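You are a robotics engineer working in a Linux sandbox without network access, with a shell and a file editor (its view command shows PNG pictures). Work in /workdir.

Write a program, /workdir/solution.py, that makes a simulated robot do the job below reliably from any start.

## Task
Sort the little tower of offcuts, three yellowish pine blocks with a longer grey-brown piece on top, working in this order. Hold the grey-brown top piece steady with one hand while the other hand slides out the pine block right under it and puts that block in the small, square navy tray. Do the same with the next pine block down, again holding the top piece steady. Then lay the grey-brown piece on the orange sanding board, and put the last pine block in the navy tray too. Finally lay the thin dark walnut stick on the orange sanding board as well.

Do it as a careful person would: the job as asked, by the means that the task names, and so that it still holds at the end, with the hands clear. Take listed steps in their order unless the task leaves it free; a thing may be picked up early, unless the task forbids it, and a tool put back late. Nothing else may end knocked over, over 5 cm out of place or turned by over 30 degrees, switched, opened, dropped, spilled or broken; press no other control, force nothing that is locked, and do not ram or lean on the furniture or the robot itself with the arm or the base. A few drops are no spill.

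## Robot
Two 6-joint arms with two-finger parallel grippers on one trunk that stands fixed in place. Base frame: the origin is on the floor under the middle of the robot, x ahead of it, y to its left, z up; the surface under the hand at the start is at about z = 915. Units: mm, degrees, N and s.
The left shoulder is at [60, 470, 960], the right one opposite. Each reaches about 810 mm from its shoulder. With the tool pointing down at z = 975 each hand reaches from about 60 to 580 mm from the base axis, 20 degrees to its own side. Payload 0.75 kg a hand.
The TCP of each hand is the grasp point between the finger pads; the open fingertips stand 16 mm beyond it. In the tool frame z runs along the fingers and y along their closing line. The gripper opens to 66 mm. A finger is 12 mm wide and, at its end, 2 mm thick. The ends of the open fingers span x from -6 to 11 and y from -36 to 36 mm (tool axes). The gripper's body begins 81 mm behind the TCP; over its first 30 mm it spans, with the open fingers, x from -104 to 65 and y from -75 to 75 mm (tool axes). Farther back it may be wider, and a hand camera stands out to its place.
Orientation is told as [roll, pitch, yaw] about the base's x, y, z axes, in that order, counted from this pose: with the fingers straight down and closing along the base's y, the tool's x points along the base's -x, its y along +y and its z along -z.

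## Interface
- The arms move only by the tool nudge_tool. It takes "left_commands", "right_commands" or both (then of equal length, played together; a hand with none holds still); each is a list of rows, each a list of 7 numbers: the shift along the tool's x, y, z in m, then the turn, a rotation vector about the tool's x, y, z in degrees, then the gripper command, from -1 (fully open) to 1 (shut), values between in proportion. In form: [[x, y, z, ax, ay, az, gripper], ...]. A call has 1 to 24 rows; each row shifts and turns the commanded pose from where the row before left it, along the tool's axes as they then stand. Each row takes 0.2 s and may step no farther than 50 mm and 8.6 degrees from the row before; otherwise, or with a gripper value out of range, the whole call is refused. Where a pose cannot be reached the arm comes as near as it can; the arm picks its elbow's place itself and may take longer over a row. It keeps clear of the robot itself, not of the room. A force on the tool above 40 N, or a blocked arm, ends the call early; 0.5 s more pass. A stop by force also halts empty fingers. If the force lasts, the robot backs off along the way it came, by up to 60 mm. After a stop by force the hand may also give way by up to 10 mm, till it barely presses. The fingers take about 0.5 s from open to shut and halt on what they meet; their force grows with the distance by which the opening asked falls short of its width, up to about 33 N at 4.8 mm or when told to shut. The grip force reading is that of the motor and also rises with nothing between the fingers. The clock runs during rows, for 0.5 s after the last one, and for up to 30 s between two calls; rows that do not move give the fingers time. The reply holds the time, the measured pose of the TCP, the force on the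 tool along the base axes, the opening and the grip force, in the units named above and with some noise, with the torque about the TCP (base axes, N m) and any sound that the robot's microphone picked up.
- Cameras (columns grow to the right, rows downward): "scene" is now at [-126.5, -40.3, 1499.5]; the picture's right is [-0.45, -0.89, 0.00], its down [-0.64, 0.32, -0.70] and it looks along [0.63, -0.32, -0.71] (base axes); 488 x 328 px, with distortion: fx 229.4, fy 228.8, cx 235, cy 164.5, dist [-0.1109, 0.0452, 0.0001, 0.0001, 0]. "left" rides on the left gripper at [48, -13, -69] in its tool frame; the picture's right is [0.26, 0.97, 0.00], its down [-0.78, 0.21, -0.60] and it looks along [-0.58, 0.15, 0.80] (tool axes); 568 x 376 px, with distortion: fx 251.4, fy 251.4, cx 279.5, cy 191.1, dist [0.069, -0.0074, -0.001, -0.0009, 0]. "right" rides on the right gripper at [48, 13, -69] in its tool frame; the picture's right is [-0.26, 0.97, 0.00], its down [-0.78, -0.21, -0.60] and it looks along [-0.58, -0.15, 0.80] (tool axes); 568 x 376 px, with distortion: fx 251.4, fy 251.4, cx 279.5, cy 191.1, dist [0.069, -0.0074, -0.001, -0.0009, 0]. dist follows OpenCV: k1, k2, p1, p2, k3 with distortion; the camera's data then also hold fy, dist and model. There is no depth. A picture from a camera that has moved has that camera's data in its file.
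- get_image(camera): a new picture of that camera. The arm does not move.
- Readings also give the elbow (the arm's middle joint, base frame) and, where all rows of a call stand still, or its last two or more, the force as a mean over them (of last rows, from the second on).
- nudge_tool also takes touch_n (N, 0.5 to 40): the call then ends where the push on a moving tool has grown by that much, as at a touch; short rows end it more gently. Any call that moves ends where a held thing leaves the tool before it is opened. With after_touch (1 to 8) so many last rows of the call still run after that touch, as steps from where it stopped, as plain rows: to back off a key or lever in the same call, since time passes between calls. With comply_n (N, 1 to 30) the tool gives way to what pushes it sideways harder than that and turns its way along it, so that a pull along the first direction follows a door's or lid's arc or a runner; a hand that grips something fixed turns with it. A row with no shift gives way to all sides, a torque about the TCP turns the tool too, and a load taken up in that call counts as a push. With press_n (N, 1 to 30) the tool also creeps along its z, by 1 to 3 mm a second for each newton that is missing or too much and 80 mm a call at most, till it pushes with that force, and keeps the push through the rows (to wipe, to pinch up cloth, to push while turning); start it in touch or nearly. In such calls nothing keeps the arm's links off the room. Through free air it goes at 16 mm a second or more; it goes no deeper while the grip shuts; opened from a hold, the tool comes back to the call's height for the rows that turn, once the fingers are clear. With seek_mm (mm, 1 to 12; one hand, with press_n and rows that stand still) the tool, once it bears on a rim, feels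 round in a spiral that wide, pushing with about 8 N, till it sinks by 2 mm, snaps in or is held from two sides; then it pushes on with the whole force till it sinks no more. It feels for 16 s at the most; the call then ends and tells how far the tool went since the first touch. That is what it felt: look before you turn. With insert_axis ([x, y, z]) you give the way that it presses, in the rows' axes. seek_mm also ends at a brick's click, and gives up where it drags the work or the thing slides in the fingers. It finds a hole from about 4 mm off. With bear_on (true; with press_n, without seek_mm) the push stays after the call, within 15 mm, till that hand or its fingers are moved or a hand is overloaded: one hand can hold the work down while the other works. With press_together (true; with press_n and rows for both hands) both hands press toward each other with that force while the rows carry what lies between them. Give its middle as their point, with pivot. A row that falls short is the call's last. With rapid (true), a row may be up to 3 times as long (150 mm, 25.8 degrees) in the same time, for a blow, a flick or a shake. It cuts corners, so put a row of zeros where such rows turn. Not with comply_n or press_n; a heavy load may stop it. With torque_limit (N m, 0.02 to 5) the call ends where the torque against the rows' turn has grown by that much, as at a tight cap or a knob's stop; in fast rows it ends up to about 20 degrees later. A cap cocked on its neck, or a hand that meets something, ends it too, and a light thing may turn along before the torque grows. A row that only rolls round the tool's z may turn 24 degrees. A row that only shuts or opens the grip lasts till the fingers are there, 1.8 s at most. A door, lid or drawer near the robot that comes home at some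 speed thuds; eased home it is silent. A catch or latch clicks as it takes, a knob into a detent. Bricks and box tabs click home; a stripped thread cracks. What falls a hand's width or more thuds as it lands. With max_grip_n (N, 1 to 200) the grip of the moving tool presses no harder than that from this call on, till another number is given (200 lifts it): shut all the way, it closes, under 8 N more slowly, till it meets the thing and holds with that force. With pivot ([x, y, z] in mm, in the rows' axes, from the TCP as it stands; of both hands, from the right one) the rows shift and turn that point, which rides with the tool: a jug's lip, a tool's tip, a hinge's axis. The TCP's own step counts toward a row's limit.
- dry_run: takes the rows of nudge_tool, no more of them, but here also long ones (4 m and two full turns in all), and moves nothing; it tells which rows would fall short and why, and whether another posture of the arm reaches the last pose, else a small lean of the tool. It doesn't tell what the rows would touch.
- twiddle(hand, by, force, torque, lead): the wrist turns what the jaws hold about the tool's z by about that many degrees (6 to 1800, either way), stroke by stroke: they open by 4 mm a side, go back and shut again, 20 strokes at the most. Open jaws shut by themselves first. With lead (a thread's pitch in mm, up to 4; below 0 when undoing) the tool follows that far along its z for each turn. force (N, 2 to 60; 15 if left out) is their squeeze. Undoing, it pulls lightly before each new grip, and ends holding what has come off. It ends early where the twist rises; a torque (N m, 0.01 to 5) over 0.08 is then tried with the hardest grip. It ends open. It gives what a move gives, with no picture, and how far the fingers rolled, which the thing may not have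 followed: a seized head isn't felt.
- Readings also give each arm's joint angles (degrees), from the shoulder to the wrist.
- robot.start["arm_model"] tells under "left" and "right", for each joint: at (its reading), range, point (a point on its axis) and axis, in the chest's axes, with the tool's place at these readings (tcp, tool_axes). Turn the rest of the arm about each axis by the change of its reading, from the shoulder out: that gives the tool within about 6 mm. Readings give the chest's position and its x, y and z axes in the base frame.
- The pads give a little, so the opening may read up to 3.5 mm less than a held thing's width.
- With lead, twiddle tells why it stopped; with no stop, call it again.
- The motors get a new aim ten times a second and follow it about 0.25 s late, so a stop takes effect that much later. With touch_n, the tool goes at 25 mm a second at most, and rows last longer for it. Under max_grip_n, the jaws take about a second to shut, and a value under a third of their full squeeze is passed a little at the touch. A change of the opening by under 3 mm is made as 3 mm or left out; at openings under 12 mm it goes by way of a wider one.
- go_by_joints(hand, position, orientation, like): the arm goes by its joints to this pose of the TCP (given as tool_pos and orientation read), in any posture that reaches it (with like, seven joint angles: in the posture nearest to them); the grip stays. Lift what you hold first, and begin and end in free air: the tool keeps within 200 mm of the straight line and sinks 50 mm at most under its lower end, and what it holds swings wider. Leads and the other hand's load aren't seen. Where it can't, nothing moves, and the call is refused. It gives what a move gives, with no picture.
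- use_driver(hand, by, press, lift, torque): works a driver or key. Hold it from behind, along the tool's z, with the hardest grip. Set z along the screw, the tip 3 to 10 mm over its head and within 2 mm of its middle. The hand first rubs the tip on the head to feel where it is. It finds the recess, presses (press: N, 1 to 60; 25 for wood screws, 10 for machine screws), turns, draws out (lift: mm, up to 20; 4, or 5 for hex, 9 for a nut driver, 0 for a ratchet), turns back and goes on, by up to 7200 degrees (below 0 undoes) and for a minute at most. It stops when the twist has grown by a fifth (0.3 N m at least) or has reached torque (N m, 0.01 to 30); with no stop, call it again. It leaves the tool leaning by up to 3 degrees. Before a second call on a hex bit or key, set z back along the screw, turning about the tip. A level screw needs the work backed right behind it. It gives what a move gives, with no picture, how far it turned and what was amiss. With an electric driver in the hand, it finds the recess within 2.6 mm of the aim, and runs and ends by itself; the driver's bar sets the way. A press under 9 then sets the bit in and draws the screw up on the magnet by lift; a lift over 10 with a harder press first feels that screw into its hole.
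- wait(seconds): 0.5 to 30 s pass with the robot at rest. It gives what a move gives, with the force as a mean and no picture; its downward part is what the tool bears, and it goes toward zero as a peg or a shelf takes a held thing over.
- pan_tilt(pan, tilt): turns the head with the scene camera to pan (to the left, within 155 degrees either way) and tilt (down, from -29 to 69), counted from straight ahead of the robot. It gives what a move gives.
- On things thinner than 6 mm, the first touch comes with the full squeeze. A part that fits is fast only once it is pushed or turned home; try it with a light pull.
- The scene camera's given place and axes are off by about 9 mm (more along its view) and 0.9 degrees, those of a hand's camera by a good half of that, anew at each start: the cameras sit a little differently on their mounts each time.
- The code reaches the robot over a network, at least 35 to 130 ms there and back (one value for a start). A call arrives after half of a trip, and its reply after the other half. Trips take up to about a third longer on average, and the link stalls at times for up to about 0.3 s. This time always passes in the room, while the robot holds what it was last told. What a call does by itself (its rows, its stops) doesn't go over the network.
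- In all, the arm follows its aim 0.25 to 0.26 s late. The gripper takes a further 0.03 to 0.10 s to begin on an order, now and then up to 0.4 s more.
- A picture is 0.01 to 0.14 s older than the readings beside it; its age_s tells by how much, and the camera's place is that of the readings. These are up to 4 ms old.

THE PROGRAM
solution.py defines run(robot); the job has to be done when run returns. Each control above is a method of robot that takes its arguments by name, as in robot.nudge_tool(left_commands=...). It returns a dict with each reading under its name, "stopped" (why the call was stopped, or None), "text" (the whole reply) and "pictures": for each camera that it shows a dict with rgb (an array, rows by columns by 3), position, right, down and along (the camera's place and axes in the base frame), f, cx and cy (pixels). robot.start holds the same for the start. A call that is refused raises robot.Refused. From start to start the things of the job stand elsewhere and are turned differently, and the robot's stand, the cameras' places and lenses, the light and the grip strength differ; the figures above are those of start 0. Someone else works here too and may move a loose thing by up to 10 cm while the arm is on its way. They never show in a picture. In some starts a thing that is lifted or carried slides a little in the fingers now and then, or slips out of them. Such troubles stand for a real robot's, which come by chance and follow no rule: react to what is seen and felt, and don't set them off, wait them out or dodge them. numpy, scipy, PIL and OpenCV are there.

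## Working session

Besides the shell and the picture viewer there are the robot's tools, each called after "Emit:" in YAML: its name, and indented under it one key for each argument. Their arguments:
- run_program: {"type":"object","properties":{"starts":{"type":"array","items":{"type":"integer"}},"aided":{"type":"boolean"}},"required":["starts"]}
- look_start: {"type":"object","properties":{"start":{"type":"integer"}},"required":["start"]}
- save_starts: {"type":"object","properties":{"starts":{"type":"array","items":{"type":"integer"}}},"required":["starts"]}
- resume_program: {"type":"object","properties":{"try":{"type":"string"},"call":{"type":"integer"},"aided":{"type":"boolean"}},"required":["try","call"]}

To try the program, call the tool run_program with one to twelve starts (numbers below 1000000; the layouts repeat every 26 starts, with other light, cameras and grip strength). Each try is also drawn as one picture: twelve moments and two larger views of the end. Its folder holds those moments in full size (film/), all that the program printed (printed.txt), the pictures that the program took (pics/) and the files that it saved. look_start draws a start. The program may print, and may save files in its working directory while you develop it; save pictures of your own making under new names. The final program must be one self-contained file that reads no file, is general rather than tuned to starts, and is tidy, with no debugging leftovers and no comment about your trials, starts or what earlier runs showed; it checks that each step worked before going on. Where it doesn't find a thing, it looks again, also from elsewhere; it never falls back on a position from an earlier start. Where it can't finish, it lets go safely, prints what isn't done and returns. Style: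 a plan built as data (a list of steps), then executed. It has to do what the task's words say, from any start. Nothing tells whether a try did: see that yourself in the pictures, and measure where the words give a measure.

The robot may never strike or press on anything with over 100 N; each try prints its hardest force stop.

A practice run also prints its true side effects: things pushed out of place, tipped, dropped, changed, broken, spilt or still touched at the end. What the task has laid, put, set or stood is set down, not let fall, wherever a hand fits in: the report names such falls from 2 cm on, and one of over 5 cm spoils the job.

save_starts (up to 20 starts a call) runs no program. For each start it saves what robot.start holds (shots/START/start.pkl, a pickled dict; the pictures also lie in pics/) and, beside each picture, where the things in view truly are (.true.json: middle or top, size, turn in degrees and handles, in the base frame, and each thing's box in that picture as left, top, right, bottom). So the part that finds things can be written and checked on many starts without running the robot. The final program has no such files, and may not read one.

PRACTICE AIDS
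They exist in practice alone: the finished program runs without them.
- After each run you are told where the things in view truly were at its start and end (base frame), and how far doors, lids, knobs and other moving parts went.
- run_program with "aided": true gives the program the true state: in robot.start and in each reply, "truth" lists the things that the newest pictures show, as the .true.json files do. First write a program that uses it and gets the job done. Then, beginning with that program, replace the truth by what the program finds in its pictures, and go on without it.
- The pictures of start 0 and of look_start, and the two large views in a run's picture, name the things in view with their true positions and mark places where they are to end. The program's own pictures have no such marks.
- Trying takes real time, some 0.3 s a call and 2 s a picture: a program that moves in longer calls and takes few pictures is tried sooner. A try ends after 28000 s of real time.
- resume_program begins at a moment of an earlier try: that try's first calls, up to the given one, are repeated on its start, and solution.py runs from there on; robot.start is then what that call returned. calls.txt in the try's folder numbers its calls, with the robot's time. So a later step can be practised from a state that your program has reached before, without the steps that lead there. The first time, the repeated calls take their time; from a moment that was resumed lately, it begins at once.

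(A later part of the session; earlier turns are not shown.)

```bash
cd /workdir; ls; ls dev runs; wc -l dev/*.py; cat dev/p1_geom.py dev/p2_arm.py
```

```text
dev
pics
runs
shots
solution.py
start0
v
dev:
base0.py
e1.py
e2.py
e3.py
e4.py
e5.py
e6.py
kin.py
layouts.pkl
ld.py
p1_geom.py
p2_arm.py
p3_shapes.py
p4_view.py
p5_hand.py
p6_world.py
p7_plan.py
sheet.py

runs:
003_start22
004_start0
005_start1
006_start0
006_start13
006_start2
006_start7
007_start1
008_start7
008_start8
009_start7
009_start8
   35 dev/base0.py
   21 dev/e1.py
   31 dev/e2.py
   34 dev/e3.py
   19 dev/e4.py
   23 dev/e5.py
   20 dev/e6.py
   24 dev/kin.py
   28 dev/ld.py
   99 dev/p1_geom.py
  184 dev/p2_arm.py
  123 dev/p3_shapes.py
  334 dev/p4_view.py
  126 dev/p5_hand.py
  151 dev/p6_world.py
  114 dev/p7_plan.py
    9 dev/sheet.py
 1375 total
import copy
import functools
import itertools

import cv2
import numpy as np
from scipy.spatial import ConvexHull
from scipy.spatial.transform import Rotation

# ------------------------------------------------------------------ geometry
# Poses are 4 x 4 matrices in the base frame; lengths in mm, angles in degrees.

BENCH = 915.0


def turn(axes, *angles):
    """Turns about the named axes, each about its axis as the turns before have left it."""
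    R = np.eye(3)
    for axis, angle in zip(axes, np.radians(angles)):
        i, j = {"x": (1, 2), "y": (2, 0), "z": (0, 1)}[axis]
        step, c, s = np.eye(3), np.cos(angle), np.sin(angle)
        step[i, i], step[i, j], step[j, i], step[j, j] = c, -s, s, c
        R = R @ step
    return R


def pose(position=(0, 0, 0), axes=None):
    T = np.eye(4)
    T[:3, 3] = position
    if axes is not None:
        T[:3, :3] = axes
    return T


def flat_pose(x, y, z, yaw):
    return pose((x, y, z), turn("z", yaw))


def tool_axes(heading, dip):
    """Axes of a tool that points along `heading`, `dip` below level, closing level."""
    return turn("zy", heading, 90 + dip)


def inverse(T):
    return pose(-T[:3, :3].T @ T[:3, 3], T[:3, :3].T)


def apply(T, points):
    return np.asarray(points, float) @ T[:3, :3].T + T[:3, 3]


def shifted(T, by):
    return pose(T[:3, 3] + by, T[:3, :3])


def rotvec(R):
    return Rotation.from_matrix(R).as_rotvec(degrees=True)


def from_rotvec(v):
    return Rotation.from_rotvec(v, degrees=True).as_matrix()


def gap(A, B):
    """Distance and angle between two poses."""
    return (np.linalg.norm(A[:3, 3] - B[:3, 3]),
            np.linalg.norm(rotvec(A[:3, :3].T @ B[:3, :3])))


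def between(A, B, t):
    R = A[:3, :3] @ from_rotvec(t * rotvec(A[:3, :3].T @ B[:3, :3]))
    return pose(A[:3, 3] + t * (B[:3, 3] - A[:3, 3]), R)


def yaw_of(T):
    return np.degrees(np.arctan2(T[1, 0], T[0, 0]))


def tilt_of(T):
    return np.degrees(np.arccos(np.clip(T[2, 2], -1, 1)))


def ahead(T):
    """The level direction in which a tool points."""
    way = np.array([T[1, 1], -T[0, 1], 0])
    return way / np.linalg.norm(way)


def backed(T, back, up):
    return shifted(T, [0, 0, up] - back * ahead(T))


def wrap(degrees, period=360.0):
    return (degrees + period / 2) % period - period / 2


class Trouble(Exception):
    """A step did not work out."""


# ---------------------------------------------------------------------- arms

UPPER_ARM, FOREARM, HAND = np.hypot(300, 60), 300.0, 200.0
ELBOW_SET = np.degrees(np.arctan2(60, 300))
JOINT_LOW = np.array([-170, -100, 28, -170, 8, -168.0])
JOINT_HIGH = np.array([170, 67, 172, 170, 123, 168.0])
JOINT_SCATTER = np.array([0.06, 0.12, 0.13, 0.18, 0.08, 0.15])
FULL_OPENING = 66.0
TOOL_DOWN = np.diag([-1, 1, -1.0])


class Link:
    """The robot, and the newest readings that it gave."""

    def __init__(self, robot):
        self.robot, self.readings = robot, robot.start

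    def do(self, control, **arguments):
        """Runs a control that moves the robot; returns why it stopped early, or None."""
        try:
            self.readings = getattr(self.robot, control)(**arguments)
        except self.robot.Refused as refusal:
            return str(refusal)
        return self.readings["stopped"] or next((key for key in self.readings if "out of reach" in key), None)

    def picture(self, camera):
        return self.robot.get_image(camera=camera)["pictures"][camera]


class Arm:
    """One arm, steered so that its read pose arrives where it is wanted.

    Each joint sticks until its aim is a dead band away, so every aim is given
    that much lead in the direction in which the joint has to go.
    """

    def __init__(self, link, side):
        self.link, self.side = link, side
        self.shoulder = np.array([60.0, 470.0 if side == "left" else -470.0, 960.0])
        self.aim = None
        self.grip = -1.0
        self.learned = np.zeros((2, 6))
        self.way = np.zeros(6)

    @property
    def read(self):
        angles = self.link.readings[self.side + "_orientation"]
        return pose(self.link.readings[self.side + "_tool_pos"], turn("zyx", *angles[::-1]) @ TOOL_DOWN)

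    @property
    def width(self):
        return self.link.readings[self.side + "_width"]

    def forward(self, q):
        elbow = self.shoulder + turn("zy", q[0], q[1] + ELBOW_SET)[:, 2] * UPPER_ARM
        fore = turn("zy", q[0], q[1] + q[2])
        axes = fore @ turn("zyz", *q[3:])
        return pose(elbow + fore[:, 2] * FOREARM + axes[:, 2] * HAND, axes)

    def joints(self, T):
        wrist = T[:3, 3] - T[:3, 2] * HAND - self.shoulder
        out = np.hypot(wrist[0], wrist[1])
        bend = np.arccos(np.clip((wrist @ wrist - UPPER_ARM ** 2 - FOREARM ** 2)
                                 / (2 * UPPER_ARM * FOREARM), -1, 1))
        lean = np.arctan2(out, wrist[2]) - np.arctan2(FOREARM * np.sin(bend), UPPER_ARM + FOREARM * np.cos(bend))
        swing, lean, bend = np.degrees([np.arctan2(wrist[1], wrist[0]), lean, bend])
        M = turn("zy", swing, lean + bend).T @ T[:3, :3]
        wrist_joints = np.degrees([np.arctan2(M[1, 2], M[0, 2]), np.arccos(np.clip(M[2, 2], -1, 1)),
                                   np.arctan2(M[2, 1], -M[2, 0])])
        return np.array([swing, lean - ELBOW_SET, bend + ELBOW_SET, *wrist_joints])

    def spare(self, T):
        """How far the nearest joint is from its limit at this pose."""
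        q = self.joints(T)
        return min((q - JOINT_LOW).min(), (JOINT_HIGH - q).min())

    def leads(self, q):
        """How far the aim must lead each joint to move it backward and forward."""
        T = self.forward(q)
        out = np.linalg.norm((T[:3, 3] - T[:3, 2] * HAND / 2 - self.shoulder)[:2])
        weight = np.array([-T[1, 2], T[0, 2], 0]) @ turn("zyz", q[0], q[1] + q[2], q[3])
        middle = np.array([0, 0.17 - out / 322, -0.35, -0.45 * weight[2], -0.35 * weight[1], 0])
        half = np.array([0.15, 0.24 + out / 570, 0.48, 0.25, 0.28, 0.25])
        return self.learned + [middle - half, middle + half]

    def anchor(self):
        """Sets a known aim, where the arm stands; rows only tell how the aim is to change."""
        q = self.joints(self.read)
        aim = self.forward(q + self.leads(q).mean(axis=0))
        angles = Rotation.from_matrix(aim[:3, :3] @ TOOL_DOWN).as_euler("xyz", degrees=True)
        why = self.link.do("go_by_joints", hand=self.side, position=aim[:3, 3].tolist(), orientation=angles.tolist())
        self.aim = self.read if why else aim

    def send(self, aims, rests=0):
        if self.aim is None:
            self.anchor()
        rows = []
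        for aim in aims:
            distance, angle = gap(self.aim, aim)
            parts = int(max(distance / 48, angle / 8.3)) + 1
            for step in [between(self.aim, aim, (k + 1) / parts) for k in range(parts)]:
                change = inverse(self.aim) @ step
                rows.append([*(change[:3, 3] / 1000), *rotvec(change[:3, :3]), self.grip])
                self.aim = step
        rows += [[0, 0, 0, 0, 0, 0, self.grip]] * rests
        for first in range(0, len(rows), 24):
            batch = [[float(value) for value in row] for row in rows[first:first + 24]]
            why = self.link.do("nudge_tool", **{self.side + "_commands": batch})
            if why:
                self.aim = None
                raise Trouble(f"the {self.side} arm was stopped: {why}")

    def follow(self, path, caution=0.0, rests=1, free=True):
        """Runs along a list of joint positions and, in free air, learns from where it ends."""
        start = self.joints(self.read)
        way, aims = np.zeros(6), []
        for before, q in zip([start] + path, path):
            way = np.clip(way + (q - before) / 0.04, -1, 1)
            back, forth = self.leads(q)
            share = way * np.where(way * self.way > 0.9, 1, 1 - caution)
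            aims.append(self.forward(q + (forth + back) / 2 + share * (forth - back) / 2))
        self.send(aims, rests)
        end = self.joints(self.read)
        surprise = self.joints(self.aim) - end - self.leads(end)
        for j in np.flatnonzero((np.abs(way) > 0.9) & free):
            side = int(way[j] > 0)
            if abs(end[j] - start[j]) > 0.12:
                change = np.clip(surprise[side, j], -0.6, 0.6)
                self.learned[side, j] += 0.55 * change
                self.learned[1 - side, j] += 0.15 * change
            elif surprise[side, j] * way[j] > 0:
                self.learned[side, j] += min(abs(surprise[side, j]), 0.3) * way[j]
        self.learned = np.clip(self.learned, -0.9, 0.9)
        self.way = way

    def line(self, goal, step=15.0, free=True):
        """Moves the tool straight to `goal`, about `step` mm a row."""
        distance, angle = gap(self.read, goal)
        count = int(max(distance, 4 * angle) / step) + 2
        self.follow([self.joints(between(self.read, goal, t)) for t in eased(count)], free=free)

    def trim(self, goal):
        """One small correction, by those joints that are likeliest to improve things."""
        now = self.joints(self.read)
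        here = self.forward(now)

        def miss(T):
            return np.r_[T[:3, 3] - here[:3, 3], 0.6 * rotvec(T[:3, :3] @ here[:3, :3].T)]

        J = np.column_stack([miss(self.forward(now + 0.1 * e)) * 10 for e in np.eye(6)])
        scatter = (np.linalg.norm(J, axis=0) * JOINT_SCATTER) ** 2
        options = []
        for used in map(np.array, itertools.product([False, True], repeat=6)):
            if used.any():
                change = np.zeros(6)
                change[used] = np.linalg.lstsq(J[:, used], miss(goal), rcond=None)[0]
                options.append((np.sum((J @ change - miss(goal)) ** 2) + scatter[used].sum(), change))
        change = min(options, key=lambda option: option[0])[1]
        self.follow([now + change / 2, now + change], caution=0.25)

    def settle(self, goal, within=1.0, tries=6):
        """Moves straight to `goal`, corrects until the tool is there, and rests."""
        for _ in range(tries):
            distance, angle = gap(self.read, goal)
            if distance < within and angle < 1.2 * within:
                break
            if distance > 5 or angle > 2.5:
                self.line(goal, 8)
            else:
                self.trim(goal)
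        self.relax()

    def relax(self):
        """Takes the lead off the joints, so that the arm neither pushes nor creeps on."""
        self.follow([self.joints(self.read)], rests=0)

    def fingers(self, opening):
        self.grip = float(np.clip(1 - 2 * opening / FULL_OPENING, -1, 1))
        self.send([], rests=3)


def eased(count):
    return (1 - np.cos(np.pi * np.arange(1, count + 1) / count)) / 2
```

```bash
cd /workdir; cat dev/p3_shapes.py dev/p4_view.py
```

```text
# -------------------------------------------------------------------- shapes


class Shape:
    """A convex solid, given by points on it."""

    def __init__(self, points, creases=()):
        hull = ConvexHull(points)
        self.points, self.creases = hull.points[hull.vertices], creases
        self.planes = np.unique(np.round(hull.equations, 5), axis=0)
        self.sides = hull.points[np.unique(np.sort(hull.simplices[:, [[0, 1], [1, 2], [0, 2]]]).reshape(-1, 2), axis=0)]

    def skin(self, spacing):
        """Points spread over its edges and faces."""
        return np.vstack([np.linspace(a, b, int(np.linalg.norm(a - b) / spacing) + 2) for a, b in self.sides])

    def clearance(self, points):
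        """About how far outside the points lie; negative inside."""
        return (points @ self.planes[:, :3].T + self.planes[:, 3]).max(axis=-1)

    def hides(self, eye, points, grow=0.0):
        """Whether the solid stands between the eye and each point."""
        start = self.planes[:, :3] @ eye + self.planes[:, 3] - grow
        slope = (points - eye) @ self.planes[:, :3].T
        cut = -start / np.where(np.abs(slope) < 1e-9, 1e-9, slope)
        enter = np.where(slope < 0, cut, 0).max(axis=1)
        return enter < np.where(slope >= 0, cut, 1).min(axis=1)


class TrayShape(Shape):
    """The open tray with its sloping walls."""

    FLOOR, RIM = -24.5, 27.5

    def __init__(self):
        super().__init__(np.vstack([self.ring(112, 103, 5, -self.RIM), self.ring(133, 122, 12, self.RIM - 3),
                                    self.ring(133, 122, 12, self.RIM)]))

    @staticmethod
    def ring(length, width, radius, z):
        angles = np.radians(np.arange(0, 91, 30))
        corner = [length / 2 - radius, width / 2 - radius] + radius * np.c_[np.cos(angles), np.sin(angles)]
        return np.array([[sx * x, sy * y, z] for sx in (-1, 1) for sy in (-1, 1) for x, y in corner])

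    def within(self, points):
        """How far inside the walls the points lie."""
        rise = np.clip((points[..., 2:] - self.FLOOR) / (self.RIM - self.FLOOR), 0, 1)
        beyond = np.abs(points[..., :2]) - ([53, 48] + 9 * rise - 8)
        return 8 - np.linalg.norm(np.maximum(beyond, 0), axis=-1) - np.minimum(beyond.max(axis=-1), 0)

    def room(self, points):
        """The clearance of points that reach in from above."""
        return np.maximum(self.within(points), points[..., 2] - self.RIM)

    def hides(self, eye, points, grow=0.0):
        share = (self.RIM - eye[2]) / np.minimum(points[:, 2:] - eye[2], -1e-6)
        open_to_view = (self.within(eye + share * (points - eye)) > 2) & (self.within(points) > -5)
        return super().hides(eye, points, grow) & ~(open_to_view & (points[:, 2] > self.FLOOR - 5))


def box(low, high):
    return Shape(np.array(list(itertools.product(*zip(low, high))), float))


def block(size, bevel=0.8):
    """A box with eased edges; each crease is its two ends and the normals of its two faces."""
    signs = np.array(list(itertools.product([-1, 1], repeat=3)))
    half, (x, y, z) = np.array(size) / 2, np.eye(3)
    creases = [(np.array([side + run + z, side - run + z]) * (half - bevel / 2), np.array([side, z]))
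               for side, run in ((x, y), (-x, y), (y, x), (-y, x))]
    return Shape(np.vstack([signs * (half - bevel * (1 - e)) for e in np.eye(3)]), creases)


class Thing:
    """A thing on the bench; its length lies along the x of its pose.

    It may lie on or in a `host`, or be held by a `holder`. `doubt` is the spread of its place.
    """

    def __init__(self, name, colour, size, shape=None):
        self.name, self.colour, self.size = name, colour, np.array(size, float)
        self.shape = shape or block(size)
        self.rest, self.host, self.holder = None, None, None
        self.doubt = 0.0

    @property
    def pose(self):
        return self.holder.here @ self.holder.in_hand if self.holder else self.rest

    @property
    def place(self):
        return self.pose[:3, 3]

    @property
    def corners(self):
        return apply(self.pose, self.shape.points)


# A finger in the tool's frame, with y counted outward from half the opening.
TIP_LOW, TIP_HIGH, TIP_OUTER = np.array([[8.3, 0, 16], [-1.4, 0, 16], [7.9, 2.3, 16]])
ROOT_HIGH, ROOT_OUTER, KNEE = np.array([[-26, 7.2, -42], [18.9, 28.7, -42], [18.6, 6.5, -38]])
FINGER_BLADE = np.array([TIP_LOW, TIP_HIGH, TIP_OUTER, [-1.4, 2.3, 16], ROOT_HIGH, ROOT_OUTER, KNEE,
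                         [-26, 28.7, -42]])
FINGER_ROOT = np.array([[x, y, z] for y in (6.5, 31) for x, z in
                        [(18.6, -38), (27, -47), (27, -58), (17, -81), (-26, -81), (-32, -60), (-26, -42)]])

# The hand's camera as it is meant to sit, and the rails, bracket and wrist behind the fingers.
LEFT_MOUNT = pose([47.8, -12.8, -69.2], Rotation.from_matrix(
    [[0.256, -0.7757, -0.5769], [0.9667, 0.2056, 0.1525], [0, -0.5967, 0.8025]]).as_matrix())
MOUNTS = {"left": LEFT_MOUNT, "right": np.diag([1, -1, 1, 1.0]) @ LEFT_MOUNT @ np.diag([-1, 1, 1, 1.0])}
CAMERA_CASE = box((-9, -9, -17), (9, 9, 0))
HAND_BODY = [box((-28, -75, -108), (24, 75, -81)), box((-104, -25, -135), (-28, 25, -81)),
             box((-32, -32, -220), (32, 32, -108))]


def on_finger(points, side, opening):
    return (np.asarray(points) + [0, opening / 2, 0]) * [1, side, 1]


def finger_shapes(opening):
    return [Shape(on_finger(part, side, opening))
            for side in (-1, 1) for part in (FINGER_BLADE, FINGER_ROOT)]

# -------------------------------------------------------------------- vision

# Colours as logarithms against the bench's: brightness, red over green and green over blue,
# the last two less the warmth that all shade has. Each is given as its middle and its spread;
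# a second pair is how the thing's sides can look, and counts half.
COLOURS = {
    "pine": [((-0.8, 0.13, 0.58), (0.75, 0.13, 0.21))],
    "grey": [((-1.1, 0.03, 0.0), (0.50, 0.08, 0.10))],
    "orange": [((-0.3, 0.19, 0.13), (0.35, 0.065, 0.09)), ((-0.8, 0.1, 0.25), (0.35, 0.06, 0.07))],
    "walnut": [((-1.3, 0.13, 0.03), (0.42, 0.08, 0.11))],
    "navy": [((-1.6, -0.2, -0.55), (0.55, 0.16, 0.25)), ((-1.0, -0.08, -0.2), (0.35, 0.07, 0.08))],
}
SHADE_WARMTH = np.array([0, 0.07, 0.07])


def moved(points, change, pivot):
    """The points under each of several changes (a turn about the pivot, then a shift)."""
    R = from_rotvec(change[:, 3:])
    return (points - pivot) @ R.transpose(0, 2, 1) + pivot + change[:, None, :3]


def as_pose(change, pivot):
    R = from_rotvec(change[3:])
    return pose(pivot + change[:3] - R @ pivot, R)


def camera_pose(picture):
    axes = np.column_stack([picture["right"], picture["down"], picture["along"]])
    return pose(picture["position"], Rotation.from_matrix(axes).as_matrix())


def sample(image, pixels):
    at = np.float32(pixels.reshape(-1, pixels.shape[-2], 2))
    values = cv2.remap(image, at, None, cv2.INTER_LINEAR, borderMode=cv2.BORDER_REPLICATE)
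    return values.reshape(pixels.shape[:-1] + image.shape[2:])


class View:
    """A picture, the place it was taken from, and the solids that ride in front of the lens."""

    def __init__(self, picture, eye, blockers=()):
        self.eye, self.blockers = eye, list(blockers)
        self.focal = np.array([picture["f"], picture.get("fy", picture["f"])])
        self.centre = np.array([picture["cx"], picture["cy"]])
        self.dist = np.array(picture.get("dist", np.zeros(5)), float)
        self.rgb = cv2.GaussianBlur(picture["rgb"].astype(np.float32), (0, 0), 0.7)
        self.size = np.array(self.rgb.shape[1::-1])
        root = np.sqrt(self.rgb + 4)
        self.shade = root @ np.float32([[0.4, 1.0, 0.5], [0.45, -1.0, 0.5], [0.15, 0.0, -1.0]])
        self.likeness, self.bright = {}, None

    def displaced(self, by):
        other = copy.copy(self)
        other.eye, other.blockers = by @ self.eye, [(s, by @ T) for s, T in self.blockers]
        return other

    def balance(self, near):
        """Takes the bench round `near` as the measure for all colours."""
        grid = np.mgrid[-250:251:10, -250:251:10].reshape(2, -1).T + near[:2]
        points = np.c_[grid, np.full(len(grid), BENCH)]
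        pixels = self.pixels(points[self.shows(points)])
        colours = sample(self.rgb, pixels[None])[0] if len(pixels) > 30 else self.rgb.reshape(-1, 3)
        colours = colours[colours.sum(axis=1) >= np.percentile(colours.sum(axis=1), 55)]
        hue = np.log(colours[:, 0] + 3) - np.log(colours[:, 2] + 3)
        bench = np.median(colours[np.abs(hue - np.percentile(hue, 55, method="nearest")) < 0.05], axis=0)
        red, green, blue = np.moveaxis(np.log((self.rgb + 3) / (bench + 3)), -1, 0)
        tone = np.stack([green, red - green, green - blue], axis=-1) + green[..., None] * SHADE_WARMTH
        for name, kinds in COLOURS.items():
            unlike = [(((tone - middle) / spread) ** 2).sum(axis=-1) for middle, spread in kinds]
            self.likeness[name] = np.float32(np.max([0.5 ** k / (1 + (u / 3.5) ** 2)
                                                     for k, u in enumerate(unlike)], axis=0))
        self.bright = np.float32(green > -0.45)
        return self

    def pixels(self, points):
        local = (points - self.eye[:3, 3]) @ self.eye[:3, :3]
        flat = np.clip(local[..., :2] / np.maximum(local[..., 2:], 1e-3), -1.8, 1.8)
        x, y = flat[..., 0], flat[..., 1]
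        k1, k2, p1, p2, k3 = self.dist
        r2 = x * x + y * y
        radial = 1 + r2 * (k1 + r2 * (k2 + r2 * k3))
        bent = np.stack([x * radial + 2 * p1 * x * y + p2 * (r2 + 2 * x * x),
                         y * radial + p1 * (r2 + 2 * y * y) + 2 * p2 * x * y], axis=-1)
        return bent * self.focal + self.centre

    def hidden(self, points, solids, grow):
        out = np.zeros(len(points), bool)
        for shape, T in solids:
            back = inverse(T)
            out |= shape.hides(apply(back, self.eye[:3, 3]), apply(back, points), grow)
        return out

    def shows(self, points):
        pixels = self.pixels(points)
        inside = np.all((pixels > 3) & (pixels < self.size - 4), axis=-1)
        return inside & ~self.hidden(points, self.blockers, 1.2)

    def along(self, start, end, spacing):
        """Points on a line in space, evenly spread in the picture, and its normals there."""
        depth = (np.array([start, end]) - self.eye[:3, 3]) @ self.eye[:3, 2]
        length = np.linalg.norm(np.diff(self.pixels(np.array([start, end])), axis=0))
        count = int(min(length, 500) / spacing + 0.3)
        t = (np.arange(count) + 0.5) / max(count, 1)
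        t = t * depth[0] / (t * depth[0] + (1 - t) * depth[1])
        points = start + t[:, None] * (end - start)
        step = self.pixels(points + 0.002 * (end - start)) - self.pixels(points)
        return points, step[:, ::-1] * [1, -1] / (np.linalg.norm(step, axis=1, keepdims=True) + 1e-9)

    def lines(self, shape, T):
        """The lines of a solid's outline, and the creases round its top that face the camera."""
        corners = apply(T, shape.points)
        local = apply(inverse(self.eye), corners)
        if local[:, 2].min() < 4:
            return [], []
        order = cv2.convexHull(np.float32(1000 * local[:, :2] / local[:, 2:]), returnPoints=False)[:, 0]
        outline = [(corners[a], corners[b]) for a, b in zip(order, np.roll(order, -1))]
        eye = apply(inverse(T), self.eye[:3, 3])
        distance, thickness = np.linalg.norm(eye), np.ptp(shape.points[:, 2])
        least = max(0.12, 4.5 * distance / (thickness * self.focal[0]))
        creases = [apply(T, ends) for ends, faces in shape.creases
                   if (faces @ (eye - ends[0])).min() > least * np.linalg.norm(eye - ends[0])]
        return outline, creases

    def edges(self, pixels, normals, span):
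        """How far along each normal the nearest strong edge lies, and how strong it is."""
        t = np.arange(-span - 1.5, span + 1.6, 0.5)
        line = pixels[:, None] + t[:, None] * normals[:, None]
        across = normals[:, None, ::-1] * [1, -1]
        profile = sum(sample(self.shade, line + k * across) for k in (-1.2, 0, 1.2)) / 3
        strength = np.linalg.norm(profile[:, 4:] - profile[:, :-4], axis=-1)
        t = t[2:-2]
        peak = (strength[:, 1:-1] >= strength[:, :-2]) & (strength[:, 1:-1] >= strength[:, 2:])
        merit = np.tanh(strength[:, 1:-1] / 1.5) * peak * np.exp(-0.5 * (t[1:-1] / span) ** 2)
        best = merit.argmax(axis=1) + 1
        before, at, after = (strength[np.arange(len(best)), best + k] for k in (-1, 0, 1))
        offset = t[best] + 0.25 * np.clip((after - before) / (2 * at - before - after + 1e-6), -1, 1)
        return offset, at * (merit.max(axis=1) > 0)


class Sketch:
    """Points on the edges that some things would show in a view, if they lay at given poses."""

    def __init__(self, view, poses, others, spacing):
        self.view, self.things = view, list(poses)
        placed = {**{thing: thing.pose for thing in others if thing.pose is not None}, **poses}
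        extent = np.ptp(view.pixels(np.vstack([apply(T, thing.shape.points) for thing, T in poses.items()])), axis=0)
        spacing = np.clip(np.linalg.norm(extent) / 15, 1.5, spacing)
        parts = [self.trace(thing, placed, crease, lines, spacing) for thing in poses
                 for crease, lines in enumerate(view.lines(thing.shape, poses[thing]))]
        self.points, self.normals, self.breadth, self.owner, self.inner, self.outer = \
            map(np.concatenate, zip(*parts))

    def trace(self, thing, placed, crease, lines, spacing):
        """The visible points of some lines, with the colours expected to either side."""
        view, eye = self.view, self.view.eye[:3, 3]
        nothing = (np.zeros((0, 3)), np.zeros((0, 2)))
        points, normals = map(np.vstack, zip(nothing, *[view.along(*line, spacing) for line in lines]))
        seen = view.shows(points)
        inner = np.full(len(points), thing.colour, object)
        outer = inner.copy() if crease else np.full(len(points), "", object)
        for other in sorted(placed, key=lambda other: placed[other][2, 3]):
            if other is not thing:
                solid = [(other.shape, placed[other])]
                seen &= ~view.hidden(points, solid, 0.8 * crease)
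                if not crease:
                    outer[view.hidden(3 * points - 2 * eye, solid, 0.6)] = other.colour
        seen &= bool(crease) | (inner != outer)
        breadth = thing.size.min() * view.focal[0] / np.linalg.norm(points - eye, axis=1)
        owner = np.full(len(points), self.things.index(thing))
        return [part[seen] for part in (points, normals, breadth, owner, inner, outer)]

    def likeness(self, colours, pixels):
        out = np.zeros(pixels.shape[:-1])
        for colour in set(colours) - {""}:
            out[..., colours == colour] = sample(self.view.likeness[colour], pixels[..., colours == colour, :])
        return out

    def step(self, blur):
        return self.normals * np.clip(0.45 * self.breadth, 1.3, blur)[:, None]

    def merit(self, pixels, blur):
        """How well each set of pixels for the points matches the picture, to within `blur`."""
        inside, outside = pixels - self.step(blur), pixels + self.step(blur)
        contrast = sample(self.view.shade, outside) - sample(self.view.shade, inside)
        edge = np.tanh(np.linalg.norm(contrast, axis=-1) / 2.5)
        own = self.likeness(self.inner, inside)
        known = np.sqrt(own * self.likeness(self.outer, outside)) * np.where(self.inner == self.outer, edge, 1.4)
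        return np.where(self.outer == "", own * (0.4 + edge) - 0.4 * self.likeness(self.inner, outside),
                        known).mean(axis=-1)

    def footing(self, pixels):
        """How far the things are surrounded by something as bright as the bench."""
        around = sample(self.view.bright, pixels + 5 * self.normals)[..., self.outer == ""]
        return 0.25 + 0.75 * around.sum(axis=-1) / max(around.shape[-1], 1)


def snap(view, project, normals, change, spread, spans):
    """Refines `change` until the points that `project` gives lie on edges.

    Returns it, with a figure from 0 to 1 for each point: how well it sits on an edge.
    """
    free = np.flatnonzero(spread)
    steps = np.vstack([np.zeros(len(change)), 0.05 * np.eye(len(change))[free]])
    for span in spans:
        pixels = project(change + steps)
        offset, strength = view.edges(pixels[0], normals, span)
        J = ((pixels[1:] - pixels[0]) * normals).sum(axis=-1).T / 0.05
        trust = np.clip(strength - 0.25, 0, 1.0)
        step = np.zeros(len(free))
        for scale in (span / 2, span / 3, span / 4):
            weight = 0.5 * trust / (1 + ((offset - J @ step) / scale) ** 2) / max(1, span / 2) ** 2
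            step = np.linalg.solve(J.T @ (weight[:, None] * J) + np.diag(spread[free] ** -2.0),
                                   J.T @ (weight * offset) - change[free] / spread[free] ** 2)
        change = change.copy()
        change[free] += step
    return change, np.clip(strength / 0.5 - 0.4, 0, 1) * np.exp(-0.5 * ((offset - J @ step) / 1.1) ** 2)


class Fit:
    """Matches things to a picture, by moving the camera and the things within given spreads.

    A spread is three shifts and three turns. The camera turns about `pivot`. Each group is a
    list of things that move as one, with their spread along the first one's own axes.
    """

    def __init__(self, view, pivot, camera_spread, groups, others, guess=None):
        self.view, self.pivot, self.groups, self.others = view, pivot, groups, others
        self.start = {thing: (guess or {}).get(thing, thing.pose) for things, _ in groups for thing in things}
        self.frames = [self.start[things[0]] for things, _ in groups]
        self.spread = np.concatenate([camera_spread] + [spread for _, spread in groups]).astype(float)
        self.change = np.zeros(len(self.spread))
        self.quality, self.shown = dict.fromkeys(self.start, 0.0), dict.fromkeys(self.start, 0)
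        self.overall = self.merit = 0.0

    @property
    def camera_move(self):
        return inverse(as_pose(self.change[:6], self.pivot))

    @property
    def poses(self):
        out = dict(self.start)
        for (things, _), frame, change in zip(self.groups, self.frames, self.change[6:].reshape(-1, 6)):
            move = frame @ as_pose(change, np.zeros(3)) @ inverse(frame)
            out.update({thing: move @ out[thing] for thing in things})
        return out

    def sketch(self, spacing):
        """The sketch as things stand, and a function that gives its pixels for other changes."""
        poses = self.poses
        sketch = Sketch(self.view.displaced(self.camera_move), poses, self.others, spacing)
        unmoved = sketch.points.copy()
        for owner, thing in enumerate(poses):
            mine = sketch.owner == owner
            unmoved[mine] = apply(self.start[thing] @ inverse(poses[thing]), unmoved[mine])

        def project(changes):
            points = np.repeat(unmoved[None], len(changes), axis=0)
            for k, ((things, spread), frame) in enumerate(zip(self.groups, self.frames)):
                mine = np.isin(sketch.owner, [sketch.things.index(thing) for thing in things])
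                if np.any(spread) and mine.any():
                    local = apply(inverse(frame), points[:, mine])
                    points[:, mine] = apply(frame, moved(local, changes[:, 6 * k + 6:6 * k + 12], 0))
            return self.view.pixels(moved(points, changes[:, :6], self.pivot))

        return sketch, project

    def run(self, blurs, seed=0):
        """Narrows a cloud of guesses, one round for each blur, and then snaps to the edges."""
        random, free = np.random.default_rng(seed), self.spread > 0
        cloud = np.eye(free.sum())
        for blur in blurs:
            sketch, project = self.sketch(7)
            if len(sketch.points) < 8:
                return self
            units = self.change[free] / self.spread[free] + \
                random.standard_normal((1200, free.sum())) @ np.linalg.cholesky(cloud).T
            guesses = np.zeros((len(units), len(free)))
            guesses[:, free] = units * self.spread[free]
            merit = sketch.merit(project(guesses), blur) - 0.004 * (units ** 2).sum(axis=1)
            best = np.argsort(-merit)[:40]
            self.change = guesses[best].mean(axis=0)
            cloud = 1.3 * np.atleast_2d(np.cov(units[best].T)) + 0.05 ** 2 * np.eye(free.sum())
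        for spans in ((5, 3), (2, 2)):
            sketch, project = self.sketch(3.5)
            if len(sketch.points) < 8:
                return self
            self.change, sits = snap(self.view, project, sketch.normals, self.change, self.spread, spans)
        pixels = project(self.change[None])
        sits *= np.clip(2.5 * sketch.likeness(sketch.inner, pixels - sketch.step(3.5))[0], 0, 1)
        self.merit = sketch.merit(pixels, 2.5)[0] * sketch.footing(pixels)[0]
        for owner, thing in enumerate(sketch.things):
            mine = sits[sketch.owner == owner]
            self.shown[thing], self.quality[thing] = len(mine), mine.sum() / max(len(mine), 1)
        self.overall = sits.mean()
        return self


def search(view, layout, others, near, radius):
    """Likely places, the best first, for things that stand flat together within `radius` of `near`.

    The layout gives their poses as they would stand over the origin; the first one's colour leads the way.
    """
    lead = next(iter(layout))
    grid = np.mgrid[-radius:radius + 1:5, -radius:radius + 1:5].reshape(2, -1).T
    grid = grid[np.linalg.norm(grid, axis=1) <= radius] + near[:2]
    grid = np.c_[grid, np.full(len(grid), layout[lead][2, 3])]
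    grid = grid[view.shows(grid)]
    if len(grid) == 0:
        return []
    breadth = lead.size[1:].mean() * view.focal[0] / np.linalg.norm(grid.mean(axis=0) - view.eye[:3, 3])
    colour, around, ground = (sample(cv2.GaussianBlur(image, (0, 0), blur * breadth), view.pixels(grid)[None])[0]
                              for image, blur in ((view.likeness[lead.colour], 0.25), (view.likeness[lead.colour], 1),
                                                  (view.bright, 1.5)))
    promise = (colour - 0.8 * around) * (colour > 0.3) * np.clip(4 * ground - 0.8, 0, 1)
    reach = 0.3 * lead.size[0]
    shifts = np.mgrid[-reach:reach:17j, -reach:reach:17j, 0:1].reshape(3, -1).T
    found = []
    while promise.max() > 0.05 and len(found) < 16:
        seed = grid[promise.argmax()] * [1, 1, 0]
        promise[np.linalg.norm((grid - seed)[:, :2], axis=1) < 1.3 * reach] = 0
        tries = []
        for yaw in range(0, 180, 10):
            at = flat_pose(*seed, yaw)
            sketch = Sketch(view, {thing: at @ T for thing, T in layout.items()}, others, 8)
            if len(sketch.points) >= 10:
                pixels = view.pixels(sketch.points + shifts[:, None])
                merit = sketch.merit(pixels, max(2, breadth / 6)) * sketch.footing(pixels)
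                tries.append((merit.max(), shifted(at, shifts[merit.argmax()])))
        tries.sort(key=lambda entry: -entry[0])
        found += tries[:1] + [entry for entry in tries
                              if abs(wrap(yaw_of(entry[1]) - yaw_of(tries[0][1]), 180)) > 55][:1]
    found = sorted((entry for entry in found if entry[0] > 0.2), key=lambda entry: -entry[0])
    return [at for _, at in found]
```

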